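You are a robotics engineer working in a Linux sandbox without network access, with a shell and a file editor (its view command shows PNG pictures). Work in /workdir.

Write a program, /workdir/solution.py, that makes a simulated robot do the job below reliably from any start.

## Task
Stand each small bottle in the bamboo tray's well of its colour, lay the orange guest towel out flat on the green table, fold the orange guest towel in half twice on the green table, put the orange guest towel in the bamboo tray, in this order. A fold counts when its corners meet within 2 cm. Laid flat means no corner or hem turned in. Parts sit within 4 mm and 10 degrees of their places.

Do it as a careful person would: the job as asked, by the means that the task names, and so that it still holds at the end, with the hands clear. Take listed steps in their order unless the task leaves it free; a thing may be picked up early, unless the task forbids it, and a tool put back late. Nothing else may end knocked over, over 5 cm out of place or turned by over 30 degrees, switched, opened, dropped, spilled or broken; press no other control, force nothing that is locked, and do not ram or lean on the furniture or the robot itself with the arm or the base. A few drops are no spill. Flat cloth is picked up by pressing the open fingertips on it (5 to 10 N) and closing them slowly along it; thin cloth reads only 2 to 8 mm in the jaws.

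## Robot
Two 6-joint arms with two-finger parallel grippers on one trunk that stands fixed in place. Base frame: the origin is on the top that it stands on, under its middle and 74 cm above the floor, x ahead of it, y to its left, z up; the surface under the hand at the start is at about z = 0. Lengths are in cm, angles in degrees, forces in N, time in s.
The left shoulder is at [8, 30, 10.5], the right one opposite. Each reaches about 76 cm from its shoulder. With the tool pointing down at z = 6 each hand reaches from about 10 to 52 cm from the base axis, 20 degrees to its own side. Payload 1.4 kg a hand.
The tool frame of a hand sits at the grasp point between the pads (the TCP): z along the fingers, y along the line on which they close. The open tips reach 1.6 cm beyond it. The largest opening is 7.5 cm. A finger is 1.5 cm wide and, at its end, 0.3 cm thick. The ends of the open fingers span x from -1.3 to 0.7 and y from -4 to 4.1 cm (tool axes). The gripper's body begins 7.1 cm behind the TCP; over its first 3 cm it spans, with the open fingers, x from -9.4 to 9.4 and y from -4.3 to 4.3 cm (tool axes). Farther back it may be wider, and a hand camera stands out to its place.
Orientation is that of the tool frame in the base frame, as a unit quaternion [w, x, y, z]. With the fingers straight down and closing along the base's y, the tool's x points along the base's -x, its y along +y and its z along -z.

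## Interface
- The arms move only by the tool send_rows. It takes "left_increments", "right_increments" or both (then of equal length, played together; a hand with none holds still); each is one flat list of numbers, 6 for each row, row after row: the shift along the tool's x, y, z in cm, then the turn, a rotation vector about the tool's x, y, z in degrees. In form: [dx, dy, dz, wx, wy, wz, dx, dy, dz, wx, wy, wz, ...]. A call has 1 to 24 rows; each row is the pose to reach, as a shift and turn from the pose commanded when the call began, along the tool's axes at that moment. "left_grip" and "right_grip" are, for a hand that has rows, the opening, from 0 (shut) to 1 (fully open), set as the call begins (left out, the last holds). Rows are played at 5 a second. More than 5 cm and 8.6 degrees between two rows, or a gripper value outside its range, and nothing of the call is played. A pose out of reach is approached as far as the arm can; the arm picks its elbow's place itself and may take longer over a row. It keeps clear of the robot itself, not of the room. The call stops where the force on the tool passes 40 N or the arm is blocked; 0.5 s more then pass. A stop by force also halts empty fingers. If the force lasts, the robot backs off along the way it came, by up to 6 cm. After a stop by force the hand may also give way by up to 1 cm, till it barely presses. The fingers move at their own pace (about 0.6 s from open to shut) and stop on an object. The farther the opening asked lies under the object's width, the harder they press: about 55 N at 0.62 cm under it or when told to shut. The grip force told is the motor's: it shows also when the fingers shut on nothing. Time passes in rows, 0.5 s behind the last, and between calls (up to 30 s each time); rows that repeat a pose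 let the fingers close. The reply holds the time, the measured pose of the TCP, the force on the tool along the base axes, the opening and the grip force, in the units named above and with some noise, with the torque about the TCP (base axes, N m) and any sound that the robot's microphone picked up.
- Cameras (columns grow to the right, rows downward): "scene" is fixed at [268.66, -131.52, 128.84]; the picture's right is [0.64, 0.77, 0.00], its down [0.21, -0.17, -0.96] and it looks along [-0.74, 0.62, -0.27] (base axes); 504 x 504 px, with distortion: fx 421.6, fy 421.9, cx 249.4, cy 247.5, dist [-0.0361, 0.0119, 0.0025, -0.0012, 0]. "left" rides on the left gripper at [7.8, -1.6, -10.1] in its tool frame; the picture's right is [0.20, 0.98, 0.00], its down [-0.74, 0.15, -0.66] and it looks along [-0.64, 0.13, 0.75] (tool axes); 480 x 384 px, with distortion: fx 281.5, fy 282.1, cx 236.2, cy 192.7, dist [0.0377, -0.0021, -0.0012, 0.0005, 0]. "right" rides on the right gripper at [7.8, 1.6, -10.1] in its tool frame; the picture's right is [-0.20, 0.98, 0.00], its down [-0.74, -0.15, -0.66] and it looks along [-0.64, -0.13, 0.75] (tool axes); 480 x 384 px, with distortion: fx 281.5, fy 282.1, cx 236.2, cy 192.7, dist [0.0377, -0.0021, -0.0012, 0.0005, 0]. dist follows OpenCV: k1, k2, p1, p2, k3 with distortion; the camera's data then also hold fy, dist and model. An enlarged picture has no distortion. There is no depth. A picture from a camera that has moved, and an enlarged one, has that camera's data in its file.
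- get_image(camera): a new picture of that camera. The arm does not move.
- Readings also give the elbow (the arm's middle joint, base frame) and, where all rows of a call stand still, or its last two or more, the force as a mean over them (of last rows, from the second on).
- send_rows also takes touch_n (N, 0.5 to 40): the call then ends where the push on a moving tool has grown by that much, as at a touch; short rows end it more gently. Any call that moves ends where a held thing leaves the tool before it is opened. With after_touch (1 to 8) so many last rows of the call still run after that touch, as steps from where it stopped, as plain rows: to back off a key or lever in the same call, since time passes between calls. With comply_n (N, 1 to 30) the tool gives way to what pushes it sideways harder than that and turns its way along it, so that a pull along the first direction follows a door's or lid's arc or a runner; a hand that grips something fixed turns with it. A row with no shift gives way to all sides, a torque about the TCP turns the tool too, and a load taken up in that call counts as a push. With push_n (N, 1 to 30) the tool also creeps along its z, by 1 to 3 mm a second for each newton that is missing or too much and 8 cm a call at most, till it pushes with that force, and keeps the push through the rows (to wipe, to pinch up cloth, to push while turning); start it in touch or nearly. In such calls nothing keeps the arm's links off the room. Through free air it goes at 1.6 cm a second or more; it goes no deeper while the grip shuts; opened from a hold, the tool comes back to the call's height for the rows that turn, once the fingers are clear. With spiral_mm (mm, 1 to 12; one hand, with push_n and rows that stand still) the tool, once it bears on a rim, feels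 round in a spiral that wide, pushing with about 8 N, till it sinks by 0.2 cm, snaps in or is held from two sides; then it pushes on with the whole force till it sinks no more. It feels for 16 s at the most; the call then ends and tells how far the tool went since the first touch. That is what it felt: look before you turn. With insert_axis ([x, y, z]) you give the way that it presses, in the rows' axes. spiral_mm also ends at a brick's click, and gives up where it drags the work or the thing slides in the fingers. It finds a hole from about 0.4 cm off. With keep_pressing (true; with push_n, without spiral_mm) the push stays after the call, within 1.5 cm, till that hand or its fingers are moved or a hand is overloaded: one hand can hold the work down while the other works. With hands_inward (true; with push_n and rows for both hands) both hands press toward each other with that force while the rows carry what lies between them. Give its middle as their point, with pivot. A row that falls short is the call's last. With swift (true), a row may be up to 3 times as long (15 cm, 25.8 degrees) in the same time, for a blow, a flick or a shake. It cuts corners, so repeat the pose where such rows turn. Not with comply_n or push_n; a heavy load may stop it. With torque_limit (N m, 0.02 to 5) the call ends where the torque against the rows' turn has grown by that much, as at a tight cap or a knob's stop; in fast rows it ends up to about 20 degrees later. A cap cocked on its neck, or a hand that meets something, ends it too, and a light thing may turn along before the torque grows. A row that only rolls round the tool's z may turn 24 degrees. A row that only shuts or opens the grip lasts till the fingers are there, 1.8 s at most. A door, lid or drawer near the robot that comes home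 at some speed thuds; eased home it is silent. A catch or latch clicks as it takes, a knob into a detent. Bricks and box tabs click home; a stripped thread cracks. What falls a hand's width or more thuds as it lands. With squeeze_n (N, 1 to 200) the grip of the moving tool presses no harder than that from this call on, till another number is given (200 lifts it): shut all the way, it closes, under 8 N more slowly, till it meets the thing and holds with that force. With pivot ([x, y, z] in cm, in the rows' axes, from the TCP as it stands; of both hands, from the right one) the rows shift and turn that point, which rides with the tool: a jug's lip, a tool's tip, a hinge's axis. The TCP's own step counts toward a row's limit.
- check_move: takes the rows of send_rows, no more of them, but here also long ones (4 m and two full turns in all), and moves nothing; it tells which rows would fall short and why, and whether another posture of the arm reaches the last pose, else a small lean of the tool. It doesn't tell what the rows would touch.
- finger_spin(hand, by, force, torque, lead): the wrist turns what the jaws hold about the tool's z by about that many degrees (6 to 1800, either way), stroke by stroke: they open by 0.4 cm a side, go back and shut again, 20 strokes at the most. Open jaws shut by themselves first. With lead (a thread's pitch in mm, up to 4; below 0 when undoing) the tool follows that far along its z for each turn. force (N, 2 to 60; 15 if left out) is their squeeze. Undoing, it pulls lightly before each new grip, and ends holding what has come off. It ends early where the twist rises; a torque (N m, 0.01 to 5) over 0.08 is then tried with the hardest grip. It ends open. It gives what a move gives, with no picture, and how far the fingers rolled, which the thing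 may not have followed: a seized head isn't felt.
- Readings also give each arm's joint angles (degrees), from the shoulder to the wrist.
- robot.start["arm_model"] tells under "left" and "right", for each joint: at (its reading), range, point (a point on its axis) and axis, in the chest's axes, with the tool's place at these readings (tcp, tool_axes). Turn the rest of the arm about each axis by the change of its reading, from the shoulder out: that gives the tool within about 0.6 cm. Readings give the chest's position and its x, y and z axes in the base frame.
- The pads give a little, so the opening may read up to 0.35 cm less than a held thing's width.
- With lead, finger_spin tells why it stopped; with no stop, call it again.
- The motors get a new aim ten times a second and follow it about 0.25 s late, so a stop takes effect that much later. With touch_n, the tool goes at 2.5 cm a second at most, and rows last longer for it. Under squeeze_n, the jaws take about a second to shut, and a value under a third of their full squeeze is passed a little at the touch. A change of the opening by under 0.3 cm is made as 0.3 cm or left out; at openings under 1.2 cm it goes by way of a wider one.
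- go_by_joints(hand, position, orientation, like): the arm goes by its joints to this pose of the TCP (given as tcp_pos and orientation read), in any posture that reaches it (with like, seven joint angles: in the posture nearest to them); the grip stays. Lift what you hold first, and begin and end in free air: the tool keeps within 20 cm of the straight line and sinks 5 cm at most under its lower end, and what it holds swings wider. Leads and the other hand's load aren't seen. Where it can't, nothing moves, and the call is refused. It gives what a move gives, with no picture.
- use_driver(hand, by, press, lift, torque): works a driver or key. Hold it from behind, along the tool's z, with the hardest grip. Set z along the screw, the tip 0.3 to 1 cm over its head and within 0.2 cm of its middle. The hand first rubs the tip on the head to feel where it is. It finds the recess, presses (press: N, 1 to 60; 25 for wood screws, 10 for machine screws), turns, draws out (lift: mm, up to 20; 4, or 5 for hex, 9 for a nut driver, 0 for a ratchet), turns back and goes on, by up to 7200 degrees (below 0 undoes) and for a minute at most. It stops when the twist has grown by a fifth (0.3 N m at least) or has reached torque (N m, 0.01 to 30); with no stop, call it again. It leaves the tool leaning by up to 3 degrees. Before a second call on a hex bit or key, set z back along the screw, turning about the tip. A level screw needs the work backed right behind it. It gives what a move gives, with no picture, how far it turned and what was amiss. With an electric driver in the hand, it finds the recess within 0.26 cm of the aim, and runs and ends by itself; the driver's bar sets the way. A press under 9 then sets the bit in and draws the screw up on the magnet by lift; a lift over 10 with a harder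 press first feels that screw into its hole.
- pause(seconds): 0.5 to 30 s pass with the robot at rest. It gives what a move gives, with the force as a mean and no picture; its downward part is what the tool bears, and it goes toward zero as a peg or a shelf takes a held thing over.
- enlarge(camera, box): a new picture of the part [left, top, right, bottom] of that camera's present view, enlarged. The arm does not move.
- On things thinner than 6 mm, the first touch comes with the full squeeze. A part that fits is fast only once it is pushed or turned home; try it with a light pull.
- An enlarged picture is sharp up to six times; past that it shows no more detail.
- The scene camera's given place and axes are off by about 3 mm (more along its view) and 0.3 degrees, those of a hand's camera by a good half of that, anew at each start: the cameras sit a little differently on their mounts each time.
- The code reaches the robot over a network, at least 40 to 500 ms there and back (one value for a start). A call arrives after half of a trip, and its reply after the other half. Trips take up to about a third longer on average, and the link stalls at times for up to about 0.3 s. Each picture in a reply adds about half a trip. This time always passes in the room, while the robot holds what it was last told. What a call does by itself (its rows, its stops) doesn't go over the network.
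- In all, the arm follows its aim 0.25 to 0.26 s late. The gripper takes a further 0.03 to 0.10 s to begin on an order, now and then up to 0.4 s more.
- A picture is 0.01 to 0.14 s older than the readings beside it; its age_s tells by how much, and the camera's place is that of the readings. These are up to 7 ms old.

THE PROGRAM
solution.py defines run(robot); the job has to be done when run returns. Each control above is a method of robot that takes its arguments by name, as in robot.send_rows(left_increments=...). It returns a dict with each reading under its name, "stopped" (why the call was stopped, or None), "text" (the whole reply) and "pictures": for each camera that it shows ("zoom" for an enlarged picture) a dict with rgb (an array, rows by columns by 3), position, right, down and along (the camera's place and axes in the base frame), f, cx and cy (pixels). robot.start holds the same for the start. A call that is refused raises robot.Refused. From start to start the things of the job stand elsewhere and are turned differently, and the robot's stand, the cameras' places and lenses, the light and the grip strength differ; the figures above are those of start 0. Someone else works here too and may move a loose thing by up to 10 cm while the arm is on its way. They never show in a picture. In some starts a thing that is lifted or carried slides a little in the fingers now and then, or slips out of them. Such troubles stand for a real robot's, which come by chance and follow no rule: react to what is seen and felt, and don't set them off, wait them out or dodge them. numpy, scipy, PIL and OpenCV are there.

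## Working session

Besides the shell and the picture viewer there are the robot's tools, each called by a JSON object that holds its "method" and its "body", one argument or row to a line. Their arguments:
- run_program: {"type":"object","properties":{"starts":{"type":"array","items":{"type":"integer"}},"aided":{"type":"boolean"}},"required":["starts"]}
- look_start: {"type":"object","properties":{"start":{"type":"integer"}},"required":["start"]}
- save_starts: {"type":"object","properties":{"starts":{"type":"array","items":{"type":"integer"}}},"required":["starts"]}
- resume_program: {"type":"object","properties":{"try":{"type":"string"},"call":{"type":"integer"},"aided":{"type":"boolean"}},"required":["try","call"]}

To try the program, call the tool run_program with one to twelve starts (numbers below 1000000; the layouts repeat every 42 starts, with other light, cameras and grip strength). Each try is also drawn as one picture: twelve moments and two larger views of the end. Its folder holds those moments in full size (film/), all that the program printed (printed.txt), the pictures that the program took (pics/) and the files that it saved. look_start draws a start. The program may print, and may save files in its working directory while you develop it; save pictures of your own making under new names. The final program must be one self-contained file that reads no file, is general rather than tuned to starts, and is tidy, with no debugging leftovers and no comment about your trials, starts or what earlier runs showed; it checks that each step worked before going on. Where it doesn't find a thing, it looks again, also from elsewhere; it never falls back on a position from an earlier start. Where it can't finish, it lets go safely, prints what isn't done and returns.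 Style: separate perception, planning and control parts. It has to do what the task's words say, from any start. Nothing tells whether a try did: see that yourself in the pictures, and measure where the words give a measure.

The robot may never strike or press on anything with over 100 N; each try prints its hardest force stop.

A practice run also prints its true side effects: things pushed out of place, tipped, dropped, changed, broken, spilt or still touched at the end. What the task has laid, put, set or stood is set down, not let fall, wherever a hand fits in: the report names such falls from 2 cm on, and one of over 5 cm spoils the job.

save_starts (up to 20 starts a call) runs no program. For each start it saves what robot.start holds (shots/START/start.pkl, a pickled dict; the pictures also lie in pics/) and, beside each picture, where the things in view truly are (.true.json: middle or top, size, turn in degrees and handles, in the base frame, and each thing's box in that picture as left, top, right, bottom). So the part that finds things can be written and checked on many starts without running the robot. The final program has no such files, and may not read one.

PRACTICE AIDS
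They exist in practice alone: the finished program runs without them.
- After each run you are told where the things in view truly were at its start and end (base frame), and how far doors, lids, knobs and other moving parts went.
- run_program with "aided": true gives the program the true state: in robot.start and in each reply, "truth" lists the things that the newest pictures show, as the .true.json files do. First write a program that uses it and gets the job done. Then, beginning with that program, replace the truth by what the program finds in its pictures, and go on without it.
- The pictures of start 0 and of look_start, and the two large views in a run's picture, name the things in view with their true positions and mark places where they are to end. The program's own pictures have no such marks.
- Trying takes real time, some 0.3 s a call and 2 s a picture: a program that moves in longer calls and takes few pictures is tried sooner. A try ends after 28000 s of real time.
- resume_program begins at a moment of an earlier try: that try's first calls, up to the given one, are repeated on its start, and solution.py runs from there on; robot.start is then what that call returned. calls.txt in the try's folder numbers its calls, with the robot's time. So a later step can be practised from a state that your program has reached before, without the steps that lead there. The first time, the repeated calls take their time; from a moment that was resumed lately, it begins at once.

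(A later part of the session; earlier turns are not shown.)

{"method": "run_program", "body": {
  "starts": [47,48,51,52,54,55,57,60,61,63,70,74],
  "aided": true
}}

```text
start 47: the program ran to its end; ended at 775 s after 390 calls; force stops 0; side effects: none; picture: runs/064_start47/film.png
truly, at the start (base frame, cm): bamboo tray middle [31.9, 34.9, 1.3], turned 97.0 degrees; small hand cream bottle middle [34.5, -22.4, 4.3], turned 108.0 degrees; small bath foam bottle middle [45.2, -25.6, 4.3], turned 108.0 degrees; small shower gel bottle middle [40.4, -20.6, 4.3], turned 108.0 degrees; small sun lotion bottle middle [33.4, -29.3, 4.3], turned 108.0 degrees; small pillow mist bottle middle [39.3, -27.4, 4.3], turned 108.0 degrees; orange guest towel middle [40.5, 2.6, 2.0], its own corners [[37.7, -6.3, 0.3], [45.3, 5.7, 0.3], [49.2, 10.9, 2.8], [32.4, -5.0, 0.3]], 27% lying open; green table top [28.0, 5.0, 0.0], turned 90.0 degrees; bamboo tray top [34.6, 35.2, 0.6], turned 97.0 degrees; small grey tray middle [38.4, -24.5, 0.7], turned 108.0 degrees; sugar lumps carton middle [25.4, 43.9, -25.0], turned 90.0 degrees
truly, at the end (base frame, cm): bamboo tray middle [31.9, 34.9, 1.3], turned 97.0 degrees; small bath foam bottle middle [45.2, -25.6, 4.3], turned 108.0 degrees; small sun lotion bottle middle [33.4, -29.3, 4.3], turned 108.0 degrees; small pillow mist bottle middle [39.3, -27.4, 4.3], turned 108.0 degrees; orange guest towel middle [36.0, 36.3, 1.9], its own corners [[46.8, 31.3, 0.9], [46.7, 30.7, 1.4], [47.0, 30.7, 2.3], [47.1, 32.4, 2.9]], 25% lying open; green table top [28.0, 5.0, 0.0], turned 90.0 degrees; bamboo tray top [34.6, 35.2, 0.6], turned 97.0 degrees; small grey tray middle [38.4, -24.5, 0.7], turned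 108.0 degrees; sugar lumps carton middle [25.4, 43.9, -25.0], turned 90.0 degrees; butter shortbread carton middle [17.8, 43.9, -25.0], turned 90.0 degrees
site [35.  1.] 0
  c2+1 c3+1 w 0.4 0.4 span 31.4 n96 t200 S0>0 0.85
  c2+1 c1+1 w 0.26 0.26 span 24.0 n136 t288 S0>1 1.0 sz [43.4 27.6] rag 0.4
  fold 6 w 0.26 0.33  n173 t370 S1>2 0.52 sz [21.5 28.2] rag 0.5 at [41. -0.] 3 off (0.0 -1.3) (0.6 -1.5) d 1.7
w 0.73  n207 t437 S2>2 0.53 sz [21.2 28.2] rag 0.5 at [34.  0.] 29 off (-0.0 -1.3) (0.4 -1.5) d 1.6
  fold 0 w 0.43 0.49  n254 t525 S2>3 0.28 sz [22.5 14.6] rag 0.9 at [38. -6.] 31 off (0.0 -1.2) (0.2 -1.0) (0.5 1.0) d 2.2
  packet n256 BR (10.2 -6.3) TR (0.0 -1.2) TL (0.2 -1.0) BL (0.5 1.0) z 0.3 0.7 1.7 2.1 top 3.8 d 2.2
  CP 5.1/1.4/0 w 0.92 | lift 0.0 0.1 -0.0 | end 0.1 0.0 -0.1 x -0.1 -0.0 -0.1
  CP 6.3/1.4/0 w 0.89 | lift 0.0 0.0 0.0 | end 0.0 0.0 -0.1 x 0.0 -0.1 0.2
  CP 5.1/1.4/0.6 w 0.89 | lift 0.0 0.1 0.2 | end -0.0 0.0 0.0 x -0.0 0.1 -0.0
  packet n347 BR (10.3 -6.0) TR (-0.1 -1.1) TL (0.3 -1.0) BL (0.6 0.8) z 0.3 0.6 1.7 2.2 top 3.7 d 2.0
H 6
   pressed tips z 0.8 (-0.1 -1.1) (0.3 -1.0) (0.6 0.9) top 3.7 w 5.12
w 0.89    shut tips z 1.1 (-0.1 -1.2) (0.2 -1.0) (0.5 0.9) top 4.1 w 0.89
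   lifted tips z 2.8 (-0.1 -1.2) (0.2 -1.0) (0.6 0.8) top 5.7 w 0.89
   tow tips z 3.4 (-0.2 -0.6) (0.1 -0.6) (0.4 0.9) top 6.6 w 0.86
 n388 t773 S3>4 0.25 sz [23.5 14.4] rag 1.1 at [36. 36.] 9 off (-0.2 -0.6) (0.1 -0.6) (0.5 1.0) d 1.7
  tray n390 BR (9.6 -6.5) TR (-0.2 -0.6) TL (0.1 -0.6) BL (0.5 1.0) z 0.9 1.4 2.3 2.9 top 4.6 d 1.7
DONE

start 48: the program ran to its end; ended at 420 s after 219 calls; force stops 0; side effects: none; picture: runs/064_start48/film.png
truly, at the start (base frame, cm): bamboo tray middle [36.8, 32.6, 1.3], turned 80.0 degrees; small hand cream bottle middle [38.3, -31.6, 4.3], turned 111.0 degrees; small bath foam bottle middle [49.3, -34.0, 4.3], turned 111.0 degrees; small shower gel bottle middle [44.1, -29.4, 4.3], turned 111.0 degrees; small sun lotion bottle middle [37.7, -38.5, 4.3], turned 111.0 degrees; small pillow mist bottle middle [43.5, -36.3, 4.3], turned 111.0 degrees; orange guest towel middle [40.5, -7.4, 2.0], its own corners [[37.7, -16.3, 0.3], [45.3, -4.3, 0.3], [49.2, 0.9, 2.8], [32.4, -15.0, 0.3]], 27% lying open; green table top [28.0, -5.0, 0.0], turned 90.0 degrees; bamboo tray top [39.5, 32.1, 0.6], turned 80.0 degrees; small grey tray middle [42.3, -33.4, 0.7], turned 111.0 degrees; sugar lumps carton middle [25.4, 33.9, -25.0], turned 90.0 degrees; butter shortbread carton middle [17.8, 33.9, -25.0], turned 90.0 degrees
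truly, at the end (base frame, cm): bamboo tray middle [36.8, 32.6, 1.3], turned 80.0 degrees; small hand cream bottle middle [38.3, -31.6, 4.3], turned 111.0 degrees; small bath foam bottle middle [49.3, -34.0, 4.3], turned 111.0 degrees; small shower gel bottle middle [44.1, -29.4, 4.3], turned 111.0 degrees; small sun lotion bottle middle [37.7, -38.5, 4.3], turned 111.0 degrees; small pillow mist bottle middle [43.5, -36.3, 4.3], turned 111.0 degrees; orange guest towel middle [34.2, 1.1, 0.4], its own corners [[49.8, 11.5, 0.3], [12.3, 13.6, 1.0], [13.4, -13.1, 0.7], [56.9, -11.2, 0.3]], 97% lying open; green table top [28.0, -5.0, 0.0], turned 90.0 degrees; bamboo tray top [39.5, 32.1, 0.6], turned 80.0 degrees; small grey tray middle [42.3, -33.4, 0.7], turned 111.0 degrees; sugar lumps carton middle [25.4, 33.9, -25.0], turned 90.0 degrees; butter shortbread carton middle [17.8, 33.9, -25.0], turned 90.0 degrees
site [34.5  0. ] 0
  c2+1 c3+1 w 0.0 0.42 SB the pinch did not take the towel n73 t127 S0>0 0.27
  c2+4 c0+6 w 0.28 0.25 span 31.5 n122 t222 S0>0 0.39
  c3+4 c1+1 w 0.39 0.25 span 31.7 n174 t326 S0>0 0.37
  c1+0 c2+1 w 0.31 0.31 span 23.2 n219 t420 S0>0 0.97 sz [43.4 26.2] rag 2.1

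start 51: the program ran to its end; ended at 672 s after 345 calls; force stops 0; side effects: none; picture: runs/064_start51/film.png
truly, at the start (base frame, cm): bamboo tray middle [31.1, 35.1, 1.3], turned 87.0 degrees; small hand cream bottle middle [34.0, -29.3, 4.3], turned 82.0 degrees; small bath foam bottle middle [42.3, -36.8, 4.3], turned 82.0 degrees; small shower gel bottle middle [40.1, -30.2, 4.3], turned 82.0 degrees; small pillow mist bottle middle [36.1, -35.9, 4.3], turned 82.0 degrees; orange guest towel middle [40.5, -7.4, 2.0], its own corners [[37.7, -16.3, 0.3], [45.3, -4.3, 0.3], [49.2, 0.9, 2.8], [32.4, -15.0, 0.3]], 27% lying open; green table top [28.0, -5.0, 0.0], turned 90.0 degrees; bamboo tray top [33.8, 35.0, 0.6], turned 87.0 degrees; small grey tray middle [36.6, -32.8, 0.7], turned 82.0 degrees; sugar lumps carton middle [25.4, 33.9, -25.0], turned 90.0 degrees; butter shortbread carton middle [17.8, 33.9, -25.0], turned 90.0 degrees
truly, at the end (base frame, cm): bamboo tray middle [31.1, 35.1, 1.3], turned 87.0 degrees; small hand cream bottle middle [34.0, -29.3, 4.3], turned 82.0 degrees; small bath foam bottle middle [42.3, -36.8, 4.3], turned 82.0 degrees; small shower gel bottle middle [40.1, -30.2, 4.3], turned 82.0 degrees; small sun lotion bottle middle [30.0, -35.0, 4.3], turned 82.0 degrees; small pillow mist bottle middle [36.1, -35.9, 4.3], turned 82.0 degrees; orange guest towel middle [34.9, 35.2, 2.0], its own corners [[41.1, 31.5, 0.9], [43.3, 29.6, 0.9], [44.3, 28.1, 1.6], [44.1, 28.9, 4.4]], 26% lying open; green table top [28.0, -5.0, 0.0], turned 90.0 degrees; bamboo tray top [33.8, 35.0, 0.6], turned 87.0 degrees; small grey tray middle [36.6, -32.8, 0.7], turned 82.0 degrees; sugar lumps carton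 middle [25.4, 33.9, -25.0], turned 90.0 degrees; butter shortbread carton middle [17.8, 33.9, -25.0], turned 90.0 degrees
site [34.5  0. ] 0
  c2+1 c3+1 w 0.32 0.41 span 31.5 n87 t180 S0>0 0.8
  c2+1 c1+1 w 0.32 0.32 span 24.0 n127 t263 S0>1 1.0 sz [43.7 27.4] rag 0.4
  fold 6 w 0.23 0.26  n155 t328 S1>2 0.52 sz [21.1 28.5] rag 0.4 at [37. -5.] -3 off (-0.1 -1.2) (0.4 -1.7) d 1.7
w 0.43  n181 t385 S2>2 0.52 sz [21.5 28.4] rag 0.6 at [31. -5.] 22 off (-0.4 -1.2) (-0.3 1.7) d 1.7
  fold 0 w 0.46 0.46  n218 t455 S2>3 0.28 sz [22.9 14.4] rag 1.2 at [ 35. -11.] 20 off (-0.4 -1.1) (0.1 -0.8) (0.4 0.6) d 1.9
  packet n220 BR (10.2 -6.5) TR (-0.4 -1.1) TL (0.1 -0.8) BL (0.4 0.6) z 0.3 0.7 1.9 2.1 top 3.1 d 1.9
  CP 6.3/1.4/0 w 1.1 | lift 0.0 -0.1 0.0 | end 0.0 -0.1 0.1 x 0.0 -0.0 0.1
  CP 5.1/1.4/0.6 w 0.84 | lift 0.0 0.1 1.2 | end -0.1 -0.0 0.7 x -0.0 0.0 0.1
  CP 5.1/1.4/0 w 1.01 | lift 0.0 0.0 0.1 | end 0.0 0.0 0.1 x -0.1 -0.0 -0.1
  packet n302 BR (10.2 -6.5) TR (-0.5 -1.2) TL (0.1 -0.9) BL (0.6 1.5) z 0.3 0.7 1.8 2.0 top 3.4 d 2.9
H 17
   pressed tips z 0.8 (-0.5 -1.2) (0.1 -0.9) (0.6 1.5) top 3.2 w 5.1
w 0.93    shut tips z 1.0 (-0.5 -1.2) (0.1 -0.9) (0.8 1.5) top 3.5 w 0.93
   lifted tips z 2.8 (-0.5 -1.2) (0.1 -0.9) (0.7 1.5) top 5.0 w 0.84
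   tow tips z 3.3 (2.3 -1.9) (3.2 -3.3) (2.9 -2.5) top 5.7 w 0.81
 n343 t671 S3>4 0.26 sz [22.3 15.1] rag 1.3 at [35. 36.] -4 off (2.3 -1.8) (3.4 -3.2) (3.2 -2.4) d 4.7
  tray n345 BR (6.5 -3.6) TR (2.3 -1.8) TL (3.4 -3.2) BL (3.2 -2.4) z 0.9 0.9 1.6 4.4 top 4.6 d 4.7
DONE

start 52: the program ran to its end; ended at 346 s after 192 calls; force stops 0; side effects: none; picture: runs/064_start52/film.png
truly, at the start (base frame, cm): bamboo tray middle [35.6, 24.4, 1.3], turned 83.0 degrees; small hand cream bottle middle [40.5, -29.8, 4.3], turned 98.0 degrees; small bath foam bottle middle [50.6, -34.6, 4.3], turned 98.0 degrees; small shower gel bottle middle [46.6, -28.9, 4.3], turned 98.0 degrees; small sun lotion bottle middle [38.3, -36.4, 4.3], turned 98.0 degrees; small pillow mist bottle middle [44.4, -35.5, 4.3], turned 98.0 degrees; orange guest towel middle [40.5, -7.4, 2.0], its own corners [[37.7, -16.3, 0.3], [45.3, -4.3, 0.3], [49.2, 0.9, 2.8], [32.4, -15.0, 0.3]], 27% lying open; green table top [28.0, -5.0, 0.0], turned 90.0 degrees; bamboo tray top [38.3, 24.0, 0.6], turned 83.0 degrees; small grey tray middle [44.0, -32.4, 0.7], turned 98.0 degrees
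truly, at the end (base frame, cm): bamboo tray middle [35.6, 24.4, 1.3], turned 83.0 degrees; small hand cream bottle middle [40.5, -29.8, 4.3], turned 98.0 degrees; small bath foam bottle middle [50.6, -34.6, 4.3], turned 98.0 degrees; small shower gel bottle middle [46.6, -28.9, 4.3], turned 98.0 degrees; small sun lotion bottle middle [38.3, -36.4, 4.3], turned 98.0 degrees; small pillow mist bottle middle [44.4, -35.5, 4.3], turned 98.0 degrees; orange guest towel middle [29.4, -4.1, 0.8], its own corners [[48.6, -16.0, 0.3], [28.0, -14.7, 0.9], [23.3, -2.2, 1.5], [44.8, -0.6, 0.3]], 60% lying open; green table top [28.0, -5.0, 0.0], turned 90.0 degrees; bamboo tray top [38.3, 24.0, 0.6], turned 83.0 degrees; small grey tray middle [44.0, -32.4, 0.7], turned 98.0 degrees
site [37.5 -5.5] 0
  c2+6 c3+1 w 0.44 0.41 span 31.6 n97 t167 S0>0 0.68
  c2+6 c1+0 w 0.3 0.18 span 18.9 n133 t241 S0>0 0.6
  c3+5 c0+2 w 0.0 0.3 SB the pinch did not take the towel n161 t291 S0>0 0.57
  c2+12 c1+11 w 0.0 0.37 SB the pinch did not take the towel n192 t346 S0>0 0.6

start 54: the program ran to its end; ended at 785 s after 451 calls; force stops 0; side effects: none; picture: runs/064_start54/film.png
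truly, at the start (base frame, cm): bamboo tray middle [30.0, 35.8, 1.3], turned 85.0 degrees; small hand cream bottle middle [38.5, -31.7, 4.3], turned 82.0 degrees; small bath foam bottle middle [46.8, -39.1, 4.3], turned 82.0 degrees; small shower gel bottle middle [44.7, -32.6, 4.3], turned 82.0 degrees; small sun lotion bottle middle [34.6, -37.3, 4.3], turned 82.0 degrees; small pillow mist bottle middle [40.7, -38.2, 4.3], turned 82.0 degrees; orange guest towel middle [40.5, -7.4, 2.0], its own corners [[37.7, -16.3, 0.3], [45.3, -4.3, 0.3], [49.2, 0.9, 2.8], [32.4, -15.0, 0.3]], 27% lying open; bamboo tray top [32.7, 35.5, 0.6], turned 85.0 degrees; small grey tray middle [41.1, -35.2, 0.7], turned 82.0 degrees; sugar lumps carton middle [25.4, 33.9, -25.0], turned 90.0 degrees
truly, at the end (base frame, cm): bamboo tray middle [30.0, 35.8, 1.3], turned 85.0 degrees; small hand cream bottle middle [38.5, -31.7, 4.3], turned 82.0 degrees; small bath foam bottle middle [46.8, -39.1, 4.3], turned 82.0 degrees; small shower gel bottle middle [44.7, -32.6, 4.3], turned 82.0 degrees; small sun lotion bottle middle [34.6, -37.3, 4.3], turned 82.0 degrees; small pillow mist bottle middle [40.7, -38.2, 4.3], turned 82.0 degrees; orange guest towel middle [33.7, 36.5, 1.8], its own corners [[43.8, 29.4, 1.6], [43.8, 29.9, 0.9], [44.7, 33.7, 2.7], [44.4, 31.0, 2.2]], 27% lying open; green table top [28.0, -5.0, 0.0], turned 90.0 degrees; bamboo tray top [32.7, 35.5, 0.6], turned 85.0 degrees; small grey tray middle [41.1, -35.2, 0.7], turned 82.0 degrees; sugar lumps carton middle [25.4, 33.9, -25.0], turned 90.0 degrees; butter shortbread carton middle [17.8, 33.9, -25.0], turned 90.0 degrees
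site [34.5  0. ] 0
  c2+6 c3+1 w 0.43 0.43 span 31.5 n100 t166 S0>0 0.73
  c2+5 c1+0 w 0.35 0.24 span 19.6 n142 t248 S0>0 0.65
  c3+4 c0+2 w 0.46 0.3 span 23.6 n182 t328 S0>0 0.92 sz [41.2 25.5] rag 2.9
  c3+0 c0+1 w 0.27 0.27 span 26.8 n227 t418 S0>1 1.0 sz [43.4 28.1] rag 0.7
  fold 6 w 0.27 0.24  n258 t486 S1>2 0.52 sz [21.8 28.7] rag 1.3 at [40. -0.] 4 off (-0.2 -1.5) (-0.1 -2.8) d 2.8
w 0.81  n286 t534 S2>2 0.52 sz [21.7 28.4] rag 0.6 at [34.  0.] 29 off (-0.1 -1.4) (-0.5 -2.7) d 2.8
  fold 0 STOPPED 296 stopped in row 3 (left hand): the held thing left the tool; the commanded pose is now the 
w 0.46 0.43  n323 t593 S2>3 0.28 sz [22.2 14.5] rag 0.5 at [38. -5.] 31 off (-0.0 -1.2) (0.2 -1.0) (0.4 0.5) d 1.8
  packet n325 BR (10.4 -6.5) TR (-0.0 -1.2) TL (0.2 -1.0) BL (0.4 0.5) z 0.3 0.8 1.5 2.2 top 3.2 d 1.8
  CP 5.1/1.4/0.6 STOPPED 333 stopped in row 3 (left hand): the held thing left the tool; the commanded pose is now the 
w 0.89 | lift 0.1 0.0 0.4 | end 0.0 -0.1 0.2 x 0.1 0.2 0.1
  CP 5.1/1.4/0 w 1.0 | lift 0.1 0.3 0.5 | end 0.0 0.8 0.9 x 0.0 -0.0 -0.3
  CP 6.3/1.4/0 w 0.92 | lift -0.0 0.1 0.2 | end 0.0 -0.1 0.2 x -0.0 0.1 0.1
  packet n407 BR (10.2 -6.1) TR (0.0 -1.1) TL (0.3 -0.5) BL (0.4 1.7) z 0.3 0.9 1.5 2.2 top 3.5 d 2.9
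H 11
   pressed tips z 0.9 (0.0 -1.1) (0.3 -0.5) (0.4 1.7) top 3.1 w 5.08
w 0.97    shut tips z 1.0 (0.0 -1.1) (0.3 -0.3) (0.4 1.8) top 4.0 w 0.97
   lifted tips z 3.0 (0.1 -1.1) (0.3 -0.2) (0.4 1.8) top 5.7 w 0.89
   tow tips z 3.2 (0.0 -0.6) (0.7 1.1) (0.7 3.8) top 5.9 w 0.86
 n449 t785 S3>4 0.27 sz [22.4 14.9] rag 1.7 at [34. 37.] 2 off (-0.0 -0.5) (0.6 1.1) (1.1 3.8) d 4.4
  tray n451 BR (9.6 -7.2) TR (-0.0 -0.5) TL (0.6 1.1) BL (1.1 3.8) z 0.9 1.6 2.2 2.7 top 4.4 d 4.4
DONE

start 55: the program ran to its end; ended at 297 s after 158 calls; force stops 0; side effects: none; picture: runs/064_start55/film.png
truly, at the start (base frame, cm): bamboo tray middle [38.1, 24.5, 1.3], turned 72.0 degrees; small hand cream bottle middle [39.1, -36.8, 4.3], turned 109.0 degrees; small bath foam bottle middle [50.0, -39.6, 4.3], turned 109.0 degrees; small shower gel bottle middle [45.0, -34.7, 4.3], turned 109.0 degrees; small sun lotion bottle middle [38.3, -43.7, 4.3], turned 109.0 degrees; small pillow mist bottle middle [44.1, -41.6, 4.3], turned 109.0 degrees; orange guest towel middle [40.5, -7.4, 2.0], its own corners [[37.7, -16.3, 0.3], [45.3, -4.3, 0.3], [49.2, 0.9, 2.8], [32.4, -15.0, 0.3]], 27% lying open; green table top [28.0, -5.0, 0.0], turned 90.0 degrees; bamboo tray top [40.7, 23.7, 0.6], turned 72.0 degrees; small grey tray middle [43.1, -38.7, 0.7], turned 109.0 degrees
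truly, at the end (base frame, cm): bamboo tray middle [38.1, 24.5, 1.3], turned 72.0 degrees; small hand cream bottle middle [39.1, -36.8, 4.3], turned 109.0 degrees; small bath foam bottle middle [50.0, -39.6, 4.3], turned 109.0 degrees; small shower gel bottle middle [45.0, -34.7, 4.3], turned 109.0 degrees; small sun lotion bottle middle [38.3, -43.7, 4.3], turned 109.0 degrees; small pillow mist bottle middle [44.1, -41.6, 4.3], turned 109.0 degrees; orange guest towel middle [33.7, -11.0, 0.3], its own corners [[52.4, -28.0, 0.3], [10.1, -21.3, 0.8], [14.5, 5.0, 0.3], [57.2, -1.0, 1.1]], 99% lying open; green table top [28.0, -5.0, 0.0], turned 90.0 degrees; bamboo tray top [40.7, 23.7, 0.6], turned 72.0 degrees; small grey tray middle [43.1, -38.7, 0.7], turned 109.0 degrees
site [38.  -7.5] 0
  c2+1 c3+6 w 0.27 0.28 span 30.8 n112 t198 S0>0 0.6
  c2+1 c1+2 w 0.22 0.28 span 26.0 n158 t296 S0>1 0.99 sz [43.6 27.5] rag 0.9
FAILED 158 Setback("the hands can't fold the towel where it lies") ['run:2778', 'halve:2419']

start 57: the program ran to its end; ended at 707 s after 411 calls; force stops 0; side effects: none; picture: runs/064_start57/film.png
truly, at the start (base frame, cm): bamboo tray middle [34.7, 34.2, 1.3], turned 73.0 degrees; small bath foam bottle middle [48.4, -45.1, 4.3], turned 66.0 degrees; small pillow mist bottle middle [42.8, -42.5, 4.3], turned 66.0 degrees; orange guest towel middle [40.5, -7.4, 2.0], its own corners [[37.7, -16.3, 0.3], [45.3, -4.3, 0.3], [49.2, 0.9, 2.8], [32.4, -15.0, 0.3]], 27% lying open; green table top [28.0, -5.0, 0.0], turned 90.0 degrees; bamboo tray top [37.3, 33.4, 0.6], turned 73.0 degrees; small grey tray middle [44.1, -39.7, 0.7], turned 66.0 degrees; sugar lumps carton middle [25.4, 33.9, -25.0], turned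 90.0 degrees; butter shortbread carton middle [17.8, 33.9, -25.0], turned 90.0 degrees
truly, at the end (base frame, cm): bamboo tray middle [34.7, 34.2, 1.3], turned 73.0 degrees; small hand cream bottle middle [42.6, -35.6, 4.3], turned 66.0 degrees; small bath foam bottle middle [48.4, -45.1, 4.3], turned 66.0 degrees; small shower gel bottle middle [48.2, -38.2, 4.3], turned 66.0 degrees; small sun lotion bottle middle [37.2, -39.9, 4.3], turned 66.0 degrees; small pillow mist bottle middle [42.8, -42.5, 4.3], turned 66.0 degrees; orange guest towel middle [38.5, 33.4, 1.8], its own corners [[48.2, 27.4, 2.9], [47.6, 24.5, 2.1], [47.1, 24.8, 1.5], [47.3, 25.4, 0.9]], 26% lying open; green table top [28.0, -5.0, 0.0], turned 90.0 degrees; bamboo tray top [37.3, 33.4, 0.6], turned 73.0 degrees; small grey tray middle [44.1, -39.7, 0.7], turned 66.0 degrees; sugar lumps carton middle [25.4, 33.9, -25.0], turned 90.0 degrees; butter shortbread carton middle [17.8, 33.9, -25.0], turned 90.0 degrees
site [34.5  0. ] 0
  c2+5 c0+5 w 0.28 0.42 span 31.7 n102 t171 S0>0 0.39
  c0+1 c3+1 w 0.24 0.35 span 15.5 n145 t268 S0>0 0.74
  c1+1 c2+2 w 0.21 0.32 span 26.4 n192 t358 S0>1 1.0 sz [43.  27.4] rag 0.7
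  fold 7 w 0.24 0.24  n220 t418 S1>2 0.52 sz [21.7 28.3] rag 0.7 at [37. -3.] -5 off (-0.3 -1.4) (0.5 -1.8) d 1.8
w 0.66  n245 t462 S2>2 0.52 sz [21.3 28.4] rag 0.5 at [30. -3.] 28 off (-0.3 -1.2) (0.4 -1.8) d 1.8
  fold 0 w 0.42 0.42  n284 t523 S2>3 0.28 sz [21.9 14.6] rag 0.5 at [33. -9.] 27 off (-0.3 -1.2) (0.1 -1.4) (0.2 1.2) d 2.5
  packet n286 BR (10.8 -6.3) TR (-0.3 -1.2) TL (0.1 -1.4) BL (0.2 1.2) z 0.3 0.8 1.4 2.3 top 3.3 d 2.5
  CP 5.1/1.4/0 w 0.84 | lift 0.0 0.0 0.0 | end 0.0 0.0 -0.0 x -0.0 -0.0 -0.1
  CP 5.1/2.3/0 w 0.66 | lift 0.0 0.1 0.1 | end -0.1 -0.0 -0.0 x -0.0 0.0 -0.0
  CP 5.1/1.4/0 w 0.91 | lift 0.0 0.1 0.1 | end 0.0 0.0 -0.0 x 0.2 0.1 0.0
  packet n368 BR (10.5 -6.3) TR (-0.2 -1.3) TL (0.1 -1.4) BL (0.1 1.1) z 0.3 0.8 1.4 2.3 top 3.2 d 2.5
H 6
   pressed tips z 1.0 (-0.2 -1.3) (0.1 -1.4) (0.1 1.1) top 2.9 w 5.11
w 0.91    shut tips z 1.4 (-0.3 -1.2) (0.1 -1.4) (0.1 1.1) top 3.7 w 0.91
   lifted tips z 3.2 (-0.1 -1.2) (0.3 -1.3) (0.0 1.4) top 5.5 w 0.8
   tow tips z 3.2 (0.1 -0.7) (0.5 -0.9) (0.5 2.2) top 5.9 w 0.77
 n409 t707 S3>4 0.26 sz [22.8 15.3] rag 0.8 at [39. 34.] -9 off (-0.1 -0.6) (0.4 -0.8) (0.6 2.1) d 3.0
  tray n411 BR (10.1 -7.1) TR (-0.1 -0.6) TL (0.4 -0.8) BL (0.6 2.1) z 0.9 1.5 2.1 2.9 top 4.1 d 3.0
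DONE

start 60: the program ran to its end; ended at 624 s after 368 calls; force stops 0; side effects: none; picture: runs/064_start60/film.png
truly, at the start (base frame, cm): bamboo tray middle [35.7, 32.1, 1.3], turned 103.0 degrees; small hand cream bottle middle [38.5, -33.3, 4.3], turned 115.0 degrees; small bath foam bottle middle [49.6, -34.9, 4.3], turned 115.0 degrees; small shower gel bottle middle [44.1, -30.6, 4.3], turned 115.0 degrees; small sun lotion bottle middle [38.3, -40.2, 4.3], turned 115.0 degrees; small pillow mist bottle middle [43.9, -37.6, 4.3], turned 115.0 degrees; orange guest towel middle [40.5, -7.4, 2.0], its own corners [[37.7, -16.3, 0.3], [45.3, -4.3, 0.3], [49.2, 0.9, 2.8], [32.4, -15.0, 0.3]], 27% lying open; green table top [28.0, -5.0, 0.0], turned 90.0 degrees; bamboo tray top [38.3, 32.7, 0.6], turned 103.0 degrees; small grey tray middle [42.6, -34.7, 0.7], turned 115.0 degrees; sugar lumps carton middle [25.4, 33.9, -25.0], turned 90.0 degrees; butter shortbread carton middle [17.8, 33.9, -25.0], turned 90.0 degrees
truly, at the end (base frame, cm): bamboo tray middle [35.7, 32.1, 1.3], turned 103.0 degrees; small hand cream bottle middle [38.5, -33.3, 4.3], turned 115.0 degrees; small bath foam bottle middle [49.6, -34.9, 4.3], turned 115.0 degrees; small shower gel bottle middle [44.1, -30.6, 4.3], turned 115.0 degrees; small sun lotion bottle middle [38.3, -40.2, 4.3], turned 115.0 degrees; small pillow mist bottle middle [43.9, -37.6, 4.3], turned 115.0 degrees; orange guest towel middle [38.9, 33.7, 1.9], its own corners [[50.8, 29.3, 0.9], [50.3, 28.9, 1.5], [49.0, 27.3, 1.9], [49.3, 29.5, 2.5]], 27% lying open; green table top [28.0, -5.0, 0.0], turned 90.0 degrees; bamboo tray top [38.3, 32.7, 0.6], turned 103.0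 degrees; small grey tray middle [42.6, -34.7, 0.7], turned 115.0 degrees; sugar lumps carton middle [25.4, 33.9, -25.0], turned 90.0 degrees; butter shortbread carton middle [17.8, 33.9, -25.0], turned 90.0 degrees
site [34.5  0. ] 0
  c2+1 c3+1 w 0.23 0.4 span 31.6 n104 t178 S0>0 0.83
  c2+2 c1+1 w 0.32 0.29 span 23.7 n144 t254 S0>1 1.0 sz [43.6 27.6] rag 0.4
  fold 5 w 0.23 0.25  n172 t314 S1>2 0.54 sz [21.1 28.2] rag 0.4 at [39. -3.] -1 off (0.1 -0.5) (-0.4 -1.0) d 1.1
w 0.45  n197 t360 S2>2 0.52 sz [21.4 28. ] rag 0.5 at [32. -2.] 25 off (-0.1 -0.5) (0.9 0.7) d 1.1
  fold 0 STOPPED 207 stopped in row 3 (left hand): the held thing left the tool; the commanded pose is now the 
w 0.4 0.68  n238 t426 S2>3 0.28 sz [22.  14.5] rag 1.3 at [35. -8.] 25 off (-0.2 -0.6) (-2.0 -1.9) (-0.8 -0.7) d 2.8
  packet n240 BR (11.2 -5.5) TR (-0.2 -0.6) TL (-2.0 -1.9) BL (-0.8 -0.7) z 0.3 0.9 1.1 2.0 top 3.1 d 2.8
  CP 4.1/1.2/0 w 0.65 | lift -0.0 -0.0 0.5 | end -0.0 -0.0 0.5 x 0.1 0.1 0.0
  CP 5.1/1.4/0.6 w 0.85 | lift -0.0 0.5 0.9 | end -0.0 0.4 0.7 x -0.1 0.3 0.1
  CP 4.1/1.2/0 w 0.79 | lift 0.0 0.0 0.0 | end 0.1 0.0 0.1 x -0.0 -0.1 0.0
  packet n322 BR (11.5 -6.2) TR (-0.3 -0.5) TL (-1.7 -1.5) BL (-0.6 0.6) z 0.3 0.9 1.3 1.8 top 3.1 d 2.4
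H 11
   pressed tips z 0.8 (-0.3 -0.5) (-1.7 -1.5) (-0.6 0.6) top 3.0 w 5.09
w 0.88    shut tips z 1.1 (-0.2 -0.6) (-1.7 -1.4) (-0.6 0.7) top 3.5 w 0.88
   lifted tips z 3.0 (-0.3 -0.5) (-1.7 -1.4) (-0.7 0.7) top 5.2 w 0.77
   tow tips z 3.4 (-0.7 -0.4) (-2.3 -1.7) (-1.5 0.4) top 5.8 w 0.76
 n366 t624 S3>4 0.27 sz [22.6 15.1] rag 2.1 at [38. 34.] 6 off (-0.5 -0.3) (-2.0 -1.8) (-1.5 0.4) d 2.7
  tray n368 BR (11.9 -5.7) TR (-0.5 -0.3) TL (-2.0 -1.8) BL (-1.5 0.4) z 0.9 1.5 1.9 2.5 top 4.3 d 2.7
DONE

start 61: the program ran to its end; ended at 686 s after 352 calls; force stops 0; side effects: none; picture: runs/064_start61/film.png
truly, at the start (base frame, cm): bamboo tray middle [30.2, 31.1, 1.3], turned 96.0 degrees; small hand cream bottle middle [41.3, -37.7, 4.3], turned 85.0 degrees; small bath foam bottle middle [50.0, -44.7, 4.3], turned 85.0 degrees; small shower gel bottle middle [47.4, -38.3, 4.3], turned 85.0 degrees; small sun lotion bottle middle [37.6, -43.6, 4.3], turned 85.0 degrees; small pillow mist bottle middle [43.8, -44.2, 4.3], turned 85.0 degrees; orange guest towel middle [40.5, -7.4, 2.0], its own corners [[37.7, -16.3, 0.3], [45.3, -4.3, 0.3], [49.2, 0.9, 2.8], [32.4, -15.0, 0.3]], 27% lying open; green table top [28.0, -5.0, 0.0], turned 90.0 degrees; bamboo tray top [32.8, 31.3, 0.6], turned 96.0 degrees; small grey tray middle [44.1, -41.1, 0.7], turned 85.0 degrees
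truly, at the end (base frame, cm): bamboo tray middle [30.2, 31.1, 1.3], turned 96.0 degrees; small hand cream bottle middle [41.3, -37.7, 4.3], turned 85.0 degrees; small bath foam bottle middle [50.0, -44.7, 4.3], turned 85.0 degrees; small shower gel bottle middle [47.4, -38.3, 4.3], turned 85.0 degrees; small sun lotion bottle middle [37.6, -43.6, 4.3], turned 85.0 degrees; small pillow mist bottle middle [43.8, -44.2, 4.3], turned 85.0 degrees; orange guest towel middle [33.9, 32.2, 2.1], its own corners [[44.8, 28.3, 0.9], [43.9, 26.3, 1.1], [44.2, 25.3, 1.4], [43.8, 26.6, 2.6]], 25% lying open; green table top [28.0, -5.0, 0.0], turned 90.0 degrees; bamboo tray top [32.8, 31.3, 0.6], turned 96.0 degrees; small grey tray middle [44.1, -41.1, 0.7], turned 85.0 degrees
site [34.5  0. ] 0
  c2+1 c3+1 w 0.66 0.4 span 31.6 n96 t192 S0>0 0.8
  c2+1 c1+1 w 0.76 0.26 span 23.7 n133 t279 S0>1 0.99 sz [43.5 27.3] rag 0.5
  fold 3 w 0.26 0.26  n161 t347 S1>2 0.51 sz [21.1 28.1] rag 0.3 at [40. -1.] 2 off (-0.0 -0.7) (0.4 -0.9) d 1.0
w 0.63  n186 t396 S2>2 0.52 sz [21.1 28. ] rag 0.6 at [34. -0.] 29 off (-0.1 -0.8) (0.5 -1.0) d 1.1
  fold 0 STOPPED 196 stopped in row 3 (left hand): the held thing left the tool; the commanded pose is now the 
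w 0.43 0.46  n226 t470 S2>3 0.28 sz [21.8 14.3] rag 0.3 at [38. -6.] 29 off (-0.0 -0.7) (-0.1 -1.4) (-0.5 0.8) d 2.3
  packet n228 BR (10.9 -6.3) TR (-0.0 -0.7) TL (-0.1 -1.4) BL (-0.5 0.8) z 0.3 0.8 1.3 2.1 top 3.5 d 2.3
  CP 6.3/1.4/0 w 1.58 | lift 0.0 0.1 0.0 | end 0.0 0.1 -0.1 x 0.0 0.0 0.2
  CP 5.1/0.8/0 w 0.89 | lift -0.0 0.0 -0.0 | end -0.1 -0.1 -0.1 x -0.0 -0.0 0.0
  CP 6.3/1.4/0 w 0.89 | lift 0.0 0.1 0.0 | end 0.0 0.1 0.0 x -0.1 -0.1 0.0
  packet n310 BR (10.8 -6.3) TR (-0.1 -0.7) TL (-0.0 -1.3) BL (-0.3 0.6) z 0.3 0.8 1.3 2.1 top 3.7 d 1.9
H 17
   pressed tips z 0.8 (-0.0 -0.8) (-0.1 -1.4) (-0.2 0.4) top 3.4 w 5.08
w 0.86    shut tips z 1.1 (0.0 -0.7) (0.1 -1.3) (-0.2 0.5) top 4.0 w 0.86
   lifted tips z 2.8 (-0.1 -0.6) (-0.0 -1.3) (-0.3 0.6) top 5.1 w 0.86
   tow tips z 3.3 (-1.3 -1.9) (-1.1 -2.9) (-1.3 -1.6) top 6.0 w 0.82
 n350 t684 S3>4 0.25 sz [23.  14.9] rag 1.8 at [34. 32.] 4 off (-1.0 -1.9) (-0.8 -3.0) (-1.1 -1.6) d 3.1
  tray n352 BR (10.5 -4.6) TR (-1.0 -1.9) TL (-0.8 -3.0) BL (-1.1 -1.6) z 0.9 1.1 1.4 2.6 top 5.1 d 3.1
DONE

start 63: the program ran to its end; ended at 757 s after 438 calls; force stops 0; side effects: none; picture: runs/064_start63/film.png
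truly, at the start (base frame, cm): bamboo tray middle [43.4, 29.8, 1.3], turned 95.0 degrees; small hand cream bottle middle [33.5, -31.0, 4.3], turned 90.0 degrees; small bath foam bottle middle [42.8, -37.3, 4.3], turned 90.0 degrees; small shower gel bottle middle [39.7, -31.0, 4.3], turned 90.0 degrees; small sun lotion bottle middle [30.4, -37.2, 4.3], turned 90.0 degrees; small pillow mist bottle middle [36.6, -37.2, 4.3], turned 90.0 degrees; orange guest towel middle [40.5, -7.4, 2.0], its own corners [[37.7, -16.3, 0.3], [45.3, -4.3, 0.3], [49.2, 0.9, 2.8], [32.4, -15.0, 0.3]], 27% lying open; bamboo tray top [46.1, 30.0, 0.6], turned 95.0 degrees; small grey tray middle [36.6, -34.1, 0.7], turned 90.0 degrees
truly, at the end (base frame, cm): bamboo tray middle [43.4, 29.8, 1.3], turned 95.0 degrees; small hand cream bottle middle [33.5, -31.0, 4.3], turned 90.0 degrees; small bath foam bottle middle [42.8, -37.3, 4.3], turned 90.0 degrees; small shower gel bottle middle [39.7, -31.0, 4.3], turned 90.0 degrees; small sun lotion bottle middle [30.4, -37.2, 4.3], turned 90.0 degrees; small pillow mist bottle middle [36.6, -37.2, 4.3], turned 90.0 degrees; orange guest towel middle [47.5, 30.6, 1.8], its own corners [[58.5, 25.0, 0.9], [57.6, 23.8, 1.1], [58.3, 23.7, 1.9], [57.9, 26.1, 2.8]], 27% lying open; green table top [28.0, -5.0, 0.0], turned 90.0 degrees; bamboo tray top [46.1, 30.0, 0.6], turned 95.0 degrees; small grey tray middle [36.6, -34.1, 0.7], turned 90.0 degrees
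truly, parts that move: remote battery cover turns from 0 (shut) to 130 (open) degrees: 0 at the start, 0 to 0 on the way, 0 at the end
site [34.5  0. ] 0
  c2+1 c3+1 w 0.21 0.42 span 31.6 n102 t177 S0>0 0.68
  c2+1 c1+1 w 0.0 0.36 SB the pinch did not take the towel n130 t226 S0>0 0.76
  c3+2 c0+4 w 0.42 0.3 span 20.2 n173 t306 S0>0 0.75
  c2+1 c1+2 w 0.27 0.27 span 25.2 n215 t391 S0>1 1.0 sz [43.4 27.6] rag 0.4
  fold 6 w 0.24 0.27  n243 t451 S1>2 0.52 sz [21.1 28.4] rag 0.3 at [39. -5.] 3 off (-0.5 -1.6) (0.2 -1.6) d 1.6
w 0.42  n268 t496 S2>2 0.52 sz [21.  28.2] rag 0.7 at [31. -3.] 24 off (-0.7 -1.6) (0.2 -1.6) d 1.7
  fold 0 w 0.45 0.63  n312 t567 S2>3 0.28 sz [21.9 14.9] rag 0.4 at [35. -9.] 21 off (-0.6 -1.5) (0.2 -1.6) (0.0 0.6) d 2.2
  packet n314 BR (10.9 -5.9) TR (-0.6 -1.5) TL (0.2 -1.6) BL (0.0 0.6) z 0.3 0.4 1.1 2.2 top 3.9 d 2.2
  CP 5.1/2.3/0 w 0.63 | lift 0.0 0.0 0.1 | end 0.0 0.0 0.1 x 0.0 -0.0 -0.2
  CP 5.1/1.4/0 w 0.9 | lift 0.1 0.1 0.1 | end 0.1 -0.1 0.1 x -0.2 -0.1 0.1
  CP 5.1/2.3/0 w 0.75 | lift -0.0 0.1 0.1 | end 0.0 0.1 0.2 x -0.0 -0.2 -0.2
  packet n396 BR (11.0 -5.9) TR (-0.6 -1.5) TL (0.1 -1.6) BL (-0.3 0.9) z 0.3 0.4 1.2 2.2 top 3.8 d 2.5
H 6
   pressed tips z 0.8 (-0.6 -1.5) (0.1 -1.6) (-0.3 0.9) top 3.9 w 5.1
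w 0.84    shut tips z 1.0 (-0.7 -1.5) (0.0 -1.6) (-0.3 0.9) top 3.8 w 0.84
   lifted tips z 2.8 (-0.6 -1.4) (0.0 -1.6) (-0.3 0.9) top 5.2 w 0.78
   tow tips z 3.1 (-1.1 -1.1) (-0.3 -1.2) (-0.5 1.2) top 6.0 w 0.78
 n436 t756 S3>4 0.27 sz [22.3 15. ] rag 0.8 at [48. 31.] 2 off (-0.9 -1.2) (-0.2 -1.3) (-0.6 1.1) d 2.4
  tray n438 BR (10.6 -6.0) TR (-0.9 -1.2) TL (-0.2 -1.3) BL (-0.6 1.1) z 0.9 1.1 1.9 2.8 top 4.6 d 2.4
DONE

start 70: the program ran to its end; ended at 556 s after 305 calls; force stops 0; side effects: none; picture: runs/064_start70/film.png
truly, at the start (base frame, cm): bamboo tray middle [34.2, 24.4, 1.3], turned 92.0 degrees; small hand cream bottle middle [27.9, -31.2, 4.3], turned 111.0 degrees; small bath foam bottle middle [38.8, -33.6, 4.3], turned 111.0 degrees; small shower gel bottle middle [33.7, -28.9, 4.3], turned 111.0 degrees; small sun lotion bottle middle [27.3, -38.1, 4.3], turned 111.0 degrees; small pillow mist bottle middle [33.0, -35.8, 4.3], turned 111.0 degrees; orange guest towel middle [30.5, -7.4, 2.0], its own corners [[27.7, -16.3, 0.3], [35.3, -4.3, 0.3], [39.2, 0.9, 2.8], [22.4, -15.0, 0.3]], 27% lying open; green table top [18.0, -5.0, 0.0], turned 90.0 degrees; bamboo tray top [36.9, 24.5, 0.6], turned 92.0 degrees; small grey tray middle [31.9, -32.9, 0.7], turned 111.0 degrees
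truly, at the end (base frame, cm): bamboo tray middle [34.3, 24.5, 1.3], turned 92.0 degrees; small hand cream bottle middle [27.9, -31.2, 4.3], turned 111.0 degrees; small bath foam bottle middle [38.8, -33.7, 4.3], turned 111.0 degrees; small shower gel bottle middle [33.7, -29.0, 4.3], turned 111.0 degrees; small sun lotion bottle middle [27.2, -38.1, 4.3], turned 111.0 degrees; small pillow mist bottle middle [33.0, -35.9, 4.3], turned 111.0 degrees; orange guest towel middle [24.4, -8.9, 1.0], its own corners [[40.3, -5.2, 0.9], [39.3, -4.3, 0.3], [13.4, 4.1, 0.5], [29.5, -6.2, 3.1]], 45% lying open; green table top [18.0, -5.0, 0.0], turned 90.0 degrees; bamboo tray top [37.0, 24.6, 0.6], turned 92.0 degrees; small grey tray middle [31.9, -33.0, 0.7], turned 111.0 degrees
site [28. -4.] -9
  c2+6 c3+2 w 0.47 0.37 span 31.6 n104 t185 S0>0 0.74
  c2+5 c1+2 w 0.0 0.35 SB the pinch did not take the towel n132 t237 S0>0 0.75
  c3+2 c0+0 w 0.25 0.23 span 26.9 n179 t334 S0>1 1.0 sz [43.5 27.7] rag 0.4
  fold 6 w 0.25 0.24  n217 t406 S1>2 0.52 sz [21.4 28.4] rag 0.9 at [33. -9.] -8 off (-0.6 -0.7) (0.7 -2.6) d 2.7
w 0.64  n244 t460 S2>2 0.52 sz [21.5 28.4] rag 0.8 at [ 28. -10.] 20 off (-0.4 -1.4) (0.4 -2.3) d 2.3
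  fold 0 STOPPED 254 stopped in row 3 (left hand): the held thing left the tool; the commanded pose is now the 
w 0.32 0.6 SB the towel is not where it was n304 t556 S2>0 0.45 sz [27.3 20.3] rag 2.1 at [23. -9.] -24 off (-27.1 -2.7) (1.3 -0.4) (-8.2 -5.7) d 28.5

start 74: the program ran to its end; ended at 490 s after 207 calls; force stops 0; side effects: none; picture: runs/064_start74/film.png
truly, at the start (base frame, cm): bamboo tray middle [28.9, 11.1, 1.3], turned 83.0 degrees; small hand cream bottle middle [41.3, -43.8, 4.3], turned 66.0 degrees; small bath foam bottle middle [47.2, -53.2, 4.3], turned 66.0 degrees; small shower gel bottle middle [46.9, -46.3, 4.3], turned 66.0 degrees; small sun lotion bottle middle [35.9, -48.1, 4.3], turned 66.0 degrees; small pillow mist bottle middle [41.5, -50.7, 4.3], turned 66.0 degrees; orange guest towel middle [40.5, -17.4, 2.0], its own corners [[37.7, -26.3, 0.3], [45.3, -14.3, 0.3], [49.2, -9.1, 2.8], [32.4, -25.0, 0.3]], 27% lying open; green table top [28.0, -15.0, 0.0], turned 90.0 degrees; bamboo tray top [31.6, 10.7, 0.6], turned 83.0 degrees; small grey tray middle [42.8, -47.9, 0.7], turned 66.0 degrees
truly, at the end (base frame, cm): bamboo tray middle [28.9, 11.1, 1.3], turned 83.0 degrees; small hand cream bottle middle [41.3, -43.8, 4.3], turned 66.0 degrees; small bath foam bottle middle [47.2, -53.2, 4.3], turned 66.0 degrees; small shower gel bottle middle [46.9, -46.3, 4.3], turned 66.0 degrees; small sun lotion bottle middle [35.9, -48.1, 4.3], turned 66.0 degrees; small pillow mist bottle middle [41.5, -50.7, 4.3], turned 66.0 degrees; orange guest towel middle [31.3, -26.3, 1.3], its own corners [[22.8, -17.5, 0.8], [52.6, -17.5, 0.4], [34.9, -26.2, 0.3], [26.3, -26.2, 1.6]], 44% lying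 open; green table top [28.0, -15.0, 0.0], turned 90.0 degrees; bamboo tray top [31.6, 10.7, 0.6], turned 83.0 degrees; small grey tray middle [42.8, -47.9, 0.7], turned 66.0 degrees
site [ 35.  -21.5] 15
  c2+4 c0+9 w 0.32 0.38 span 31.5 n103 t247 S0>0 0.41
  SHAKE  c1+6 w 0.42  n142 t331 S0>0 0.36
  SHAKE  c3+7 w 0.42  n183 t433 S0>0 0.44
  c0+2 c1+2 SB the left arm was stopped on its way n207 t489 S0>0 0.44
```

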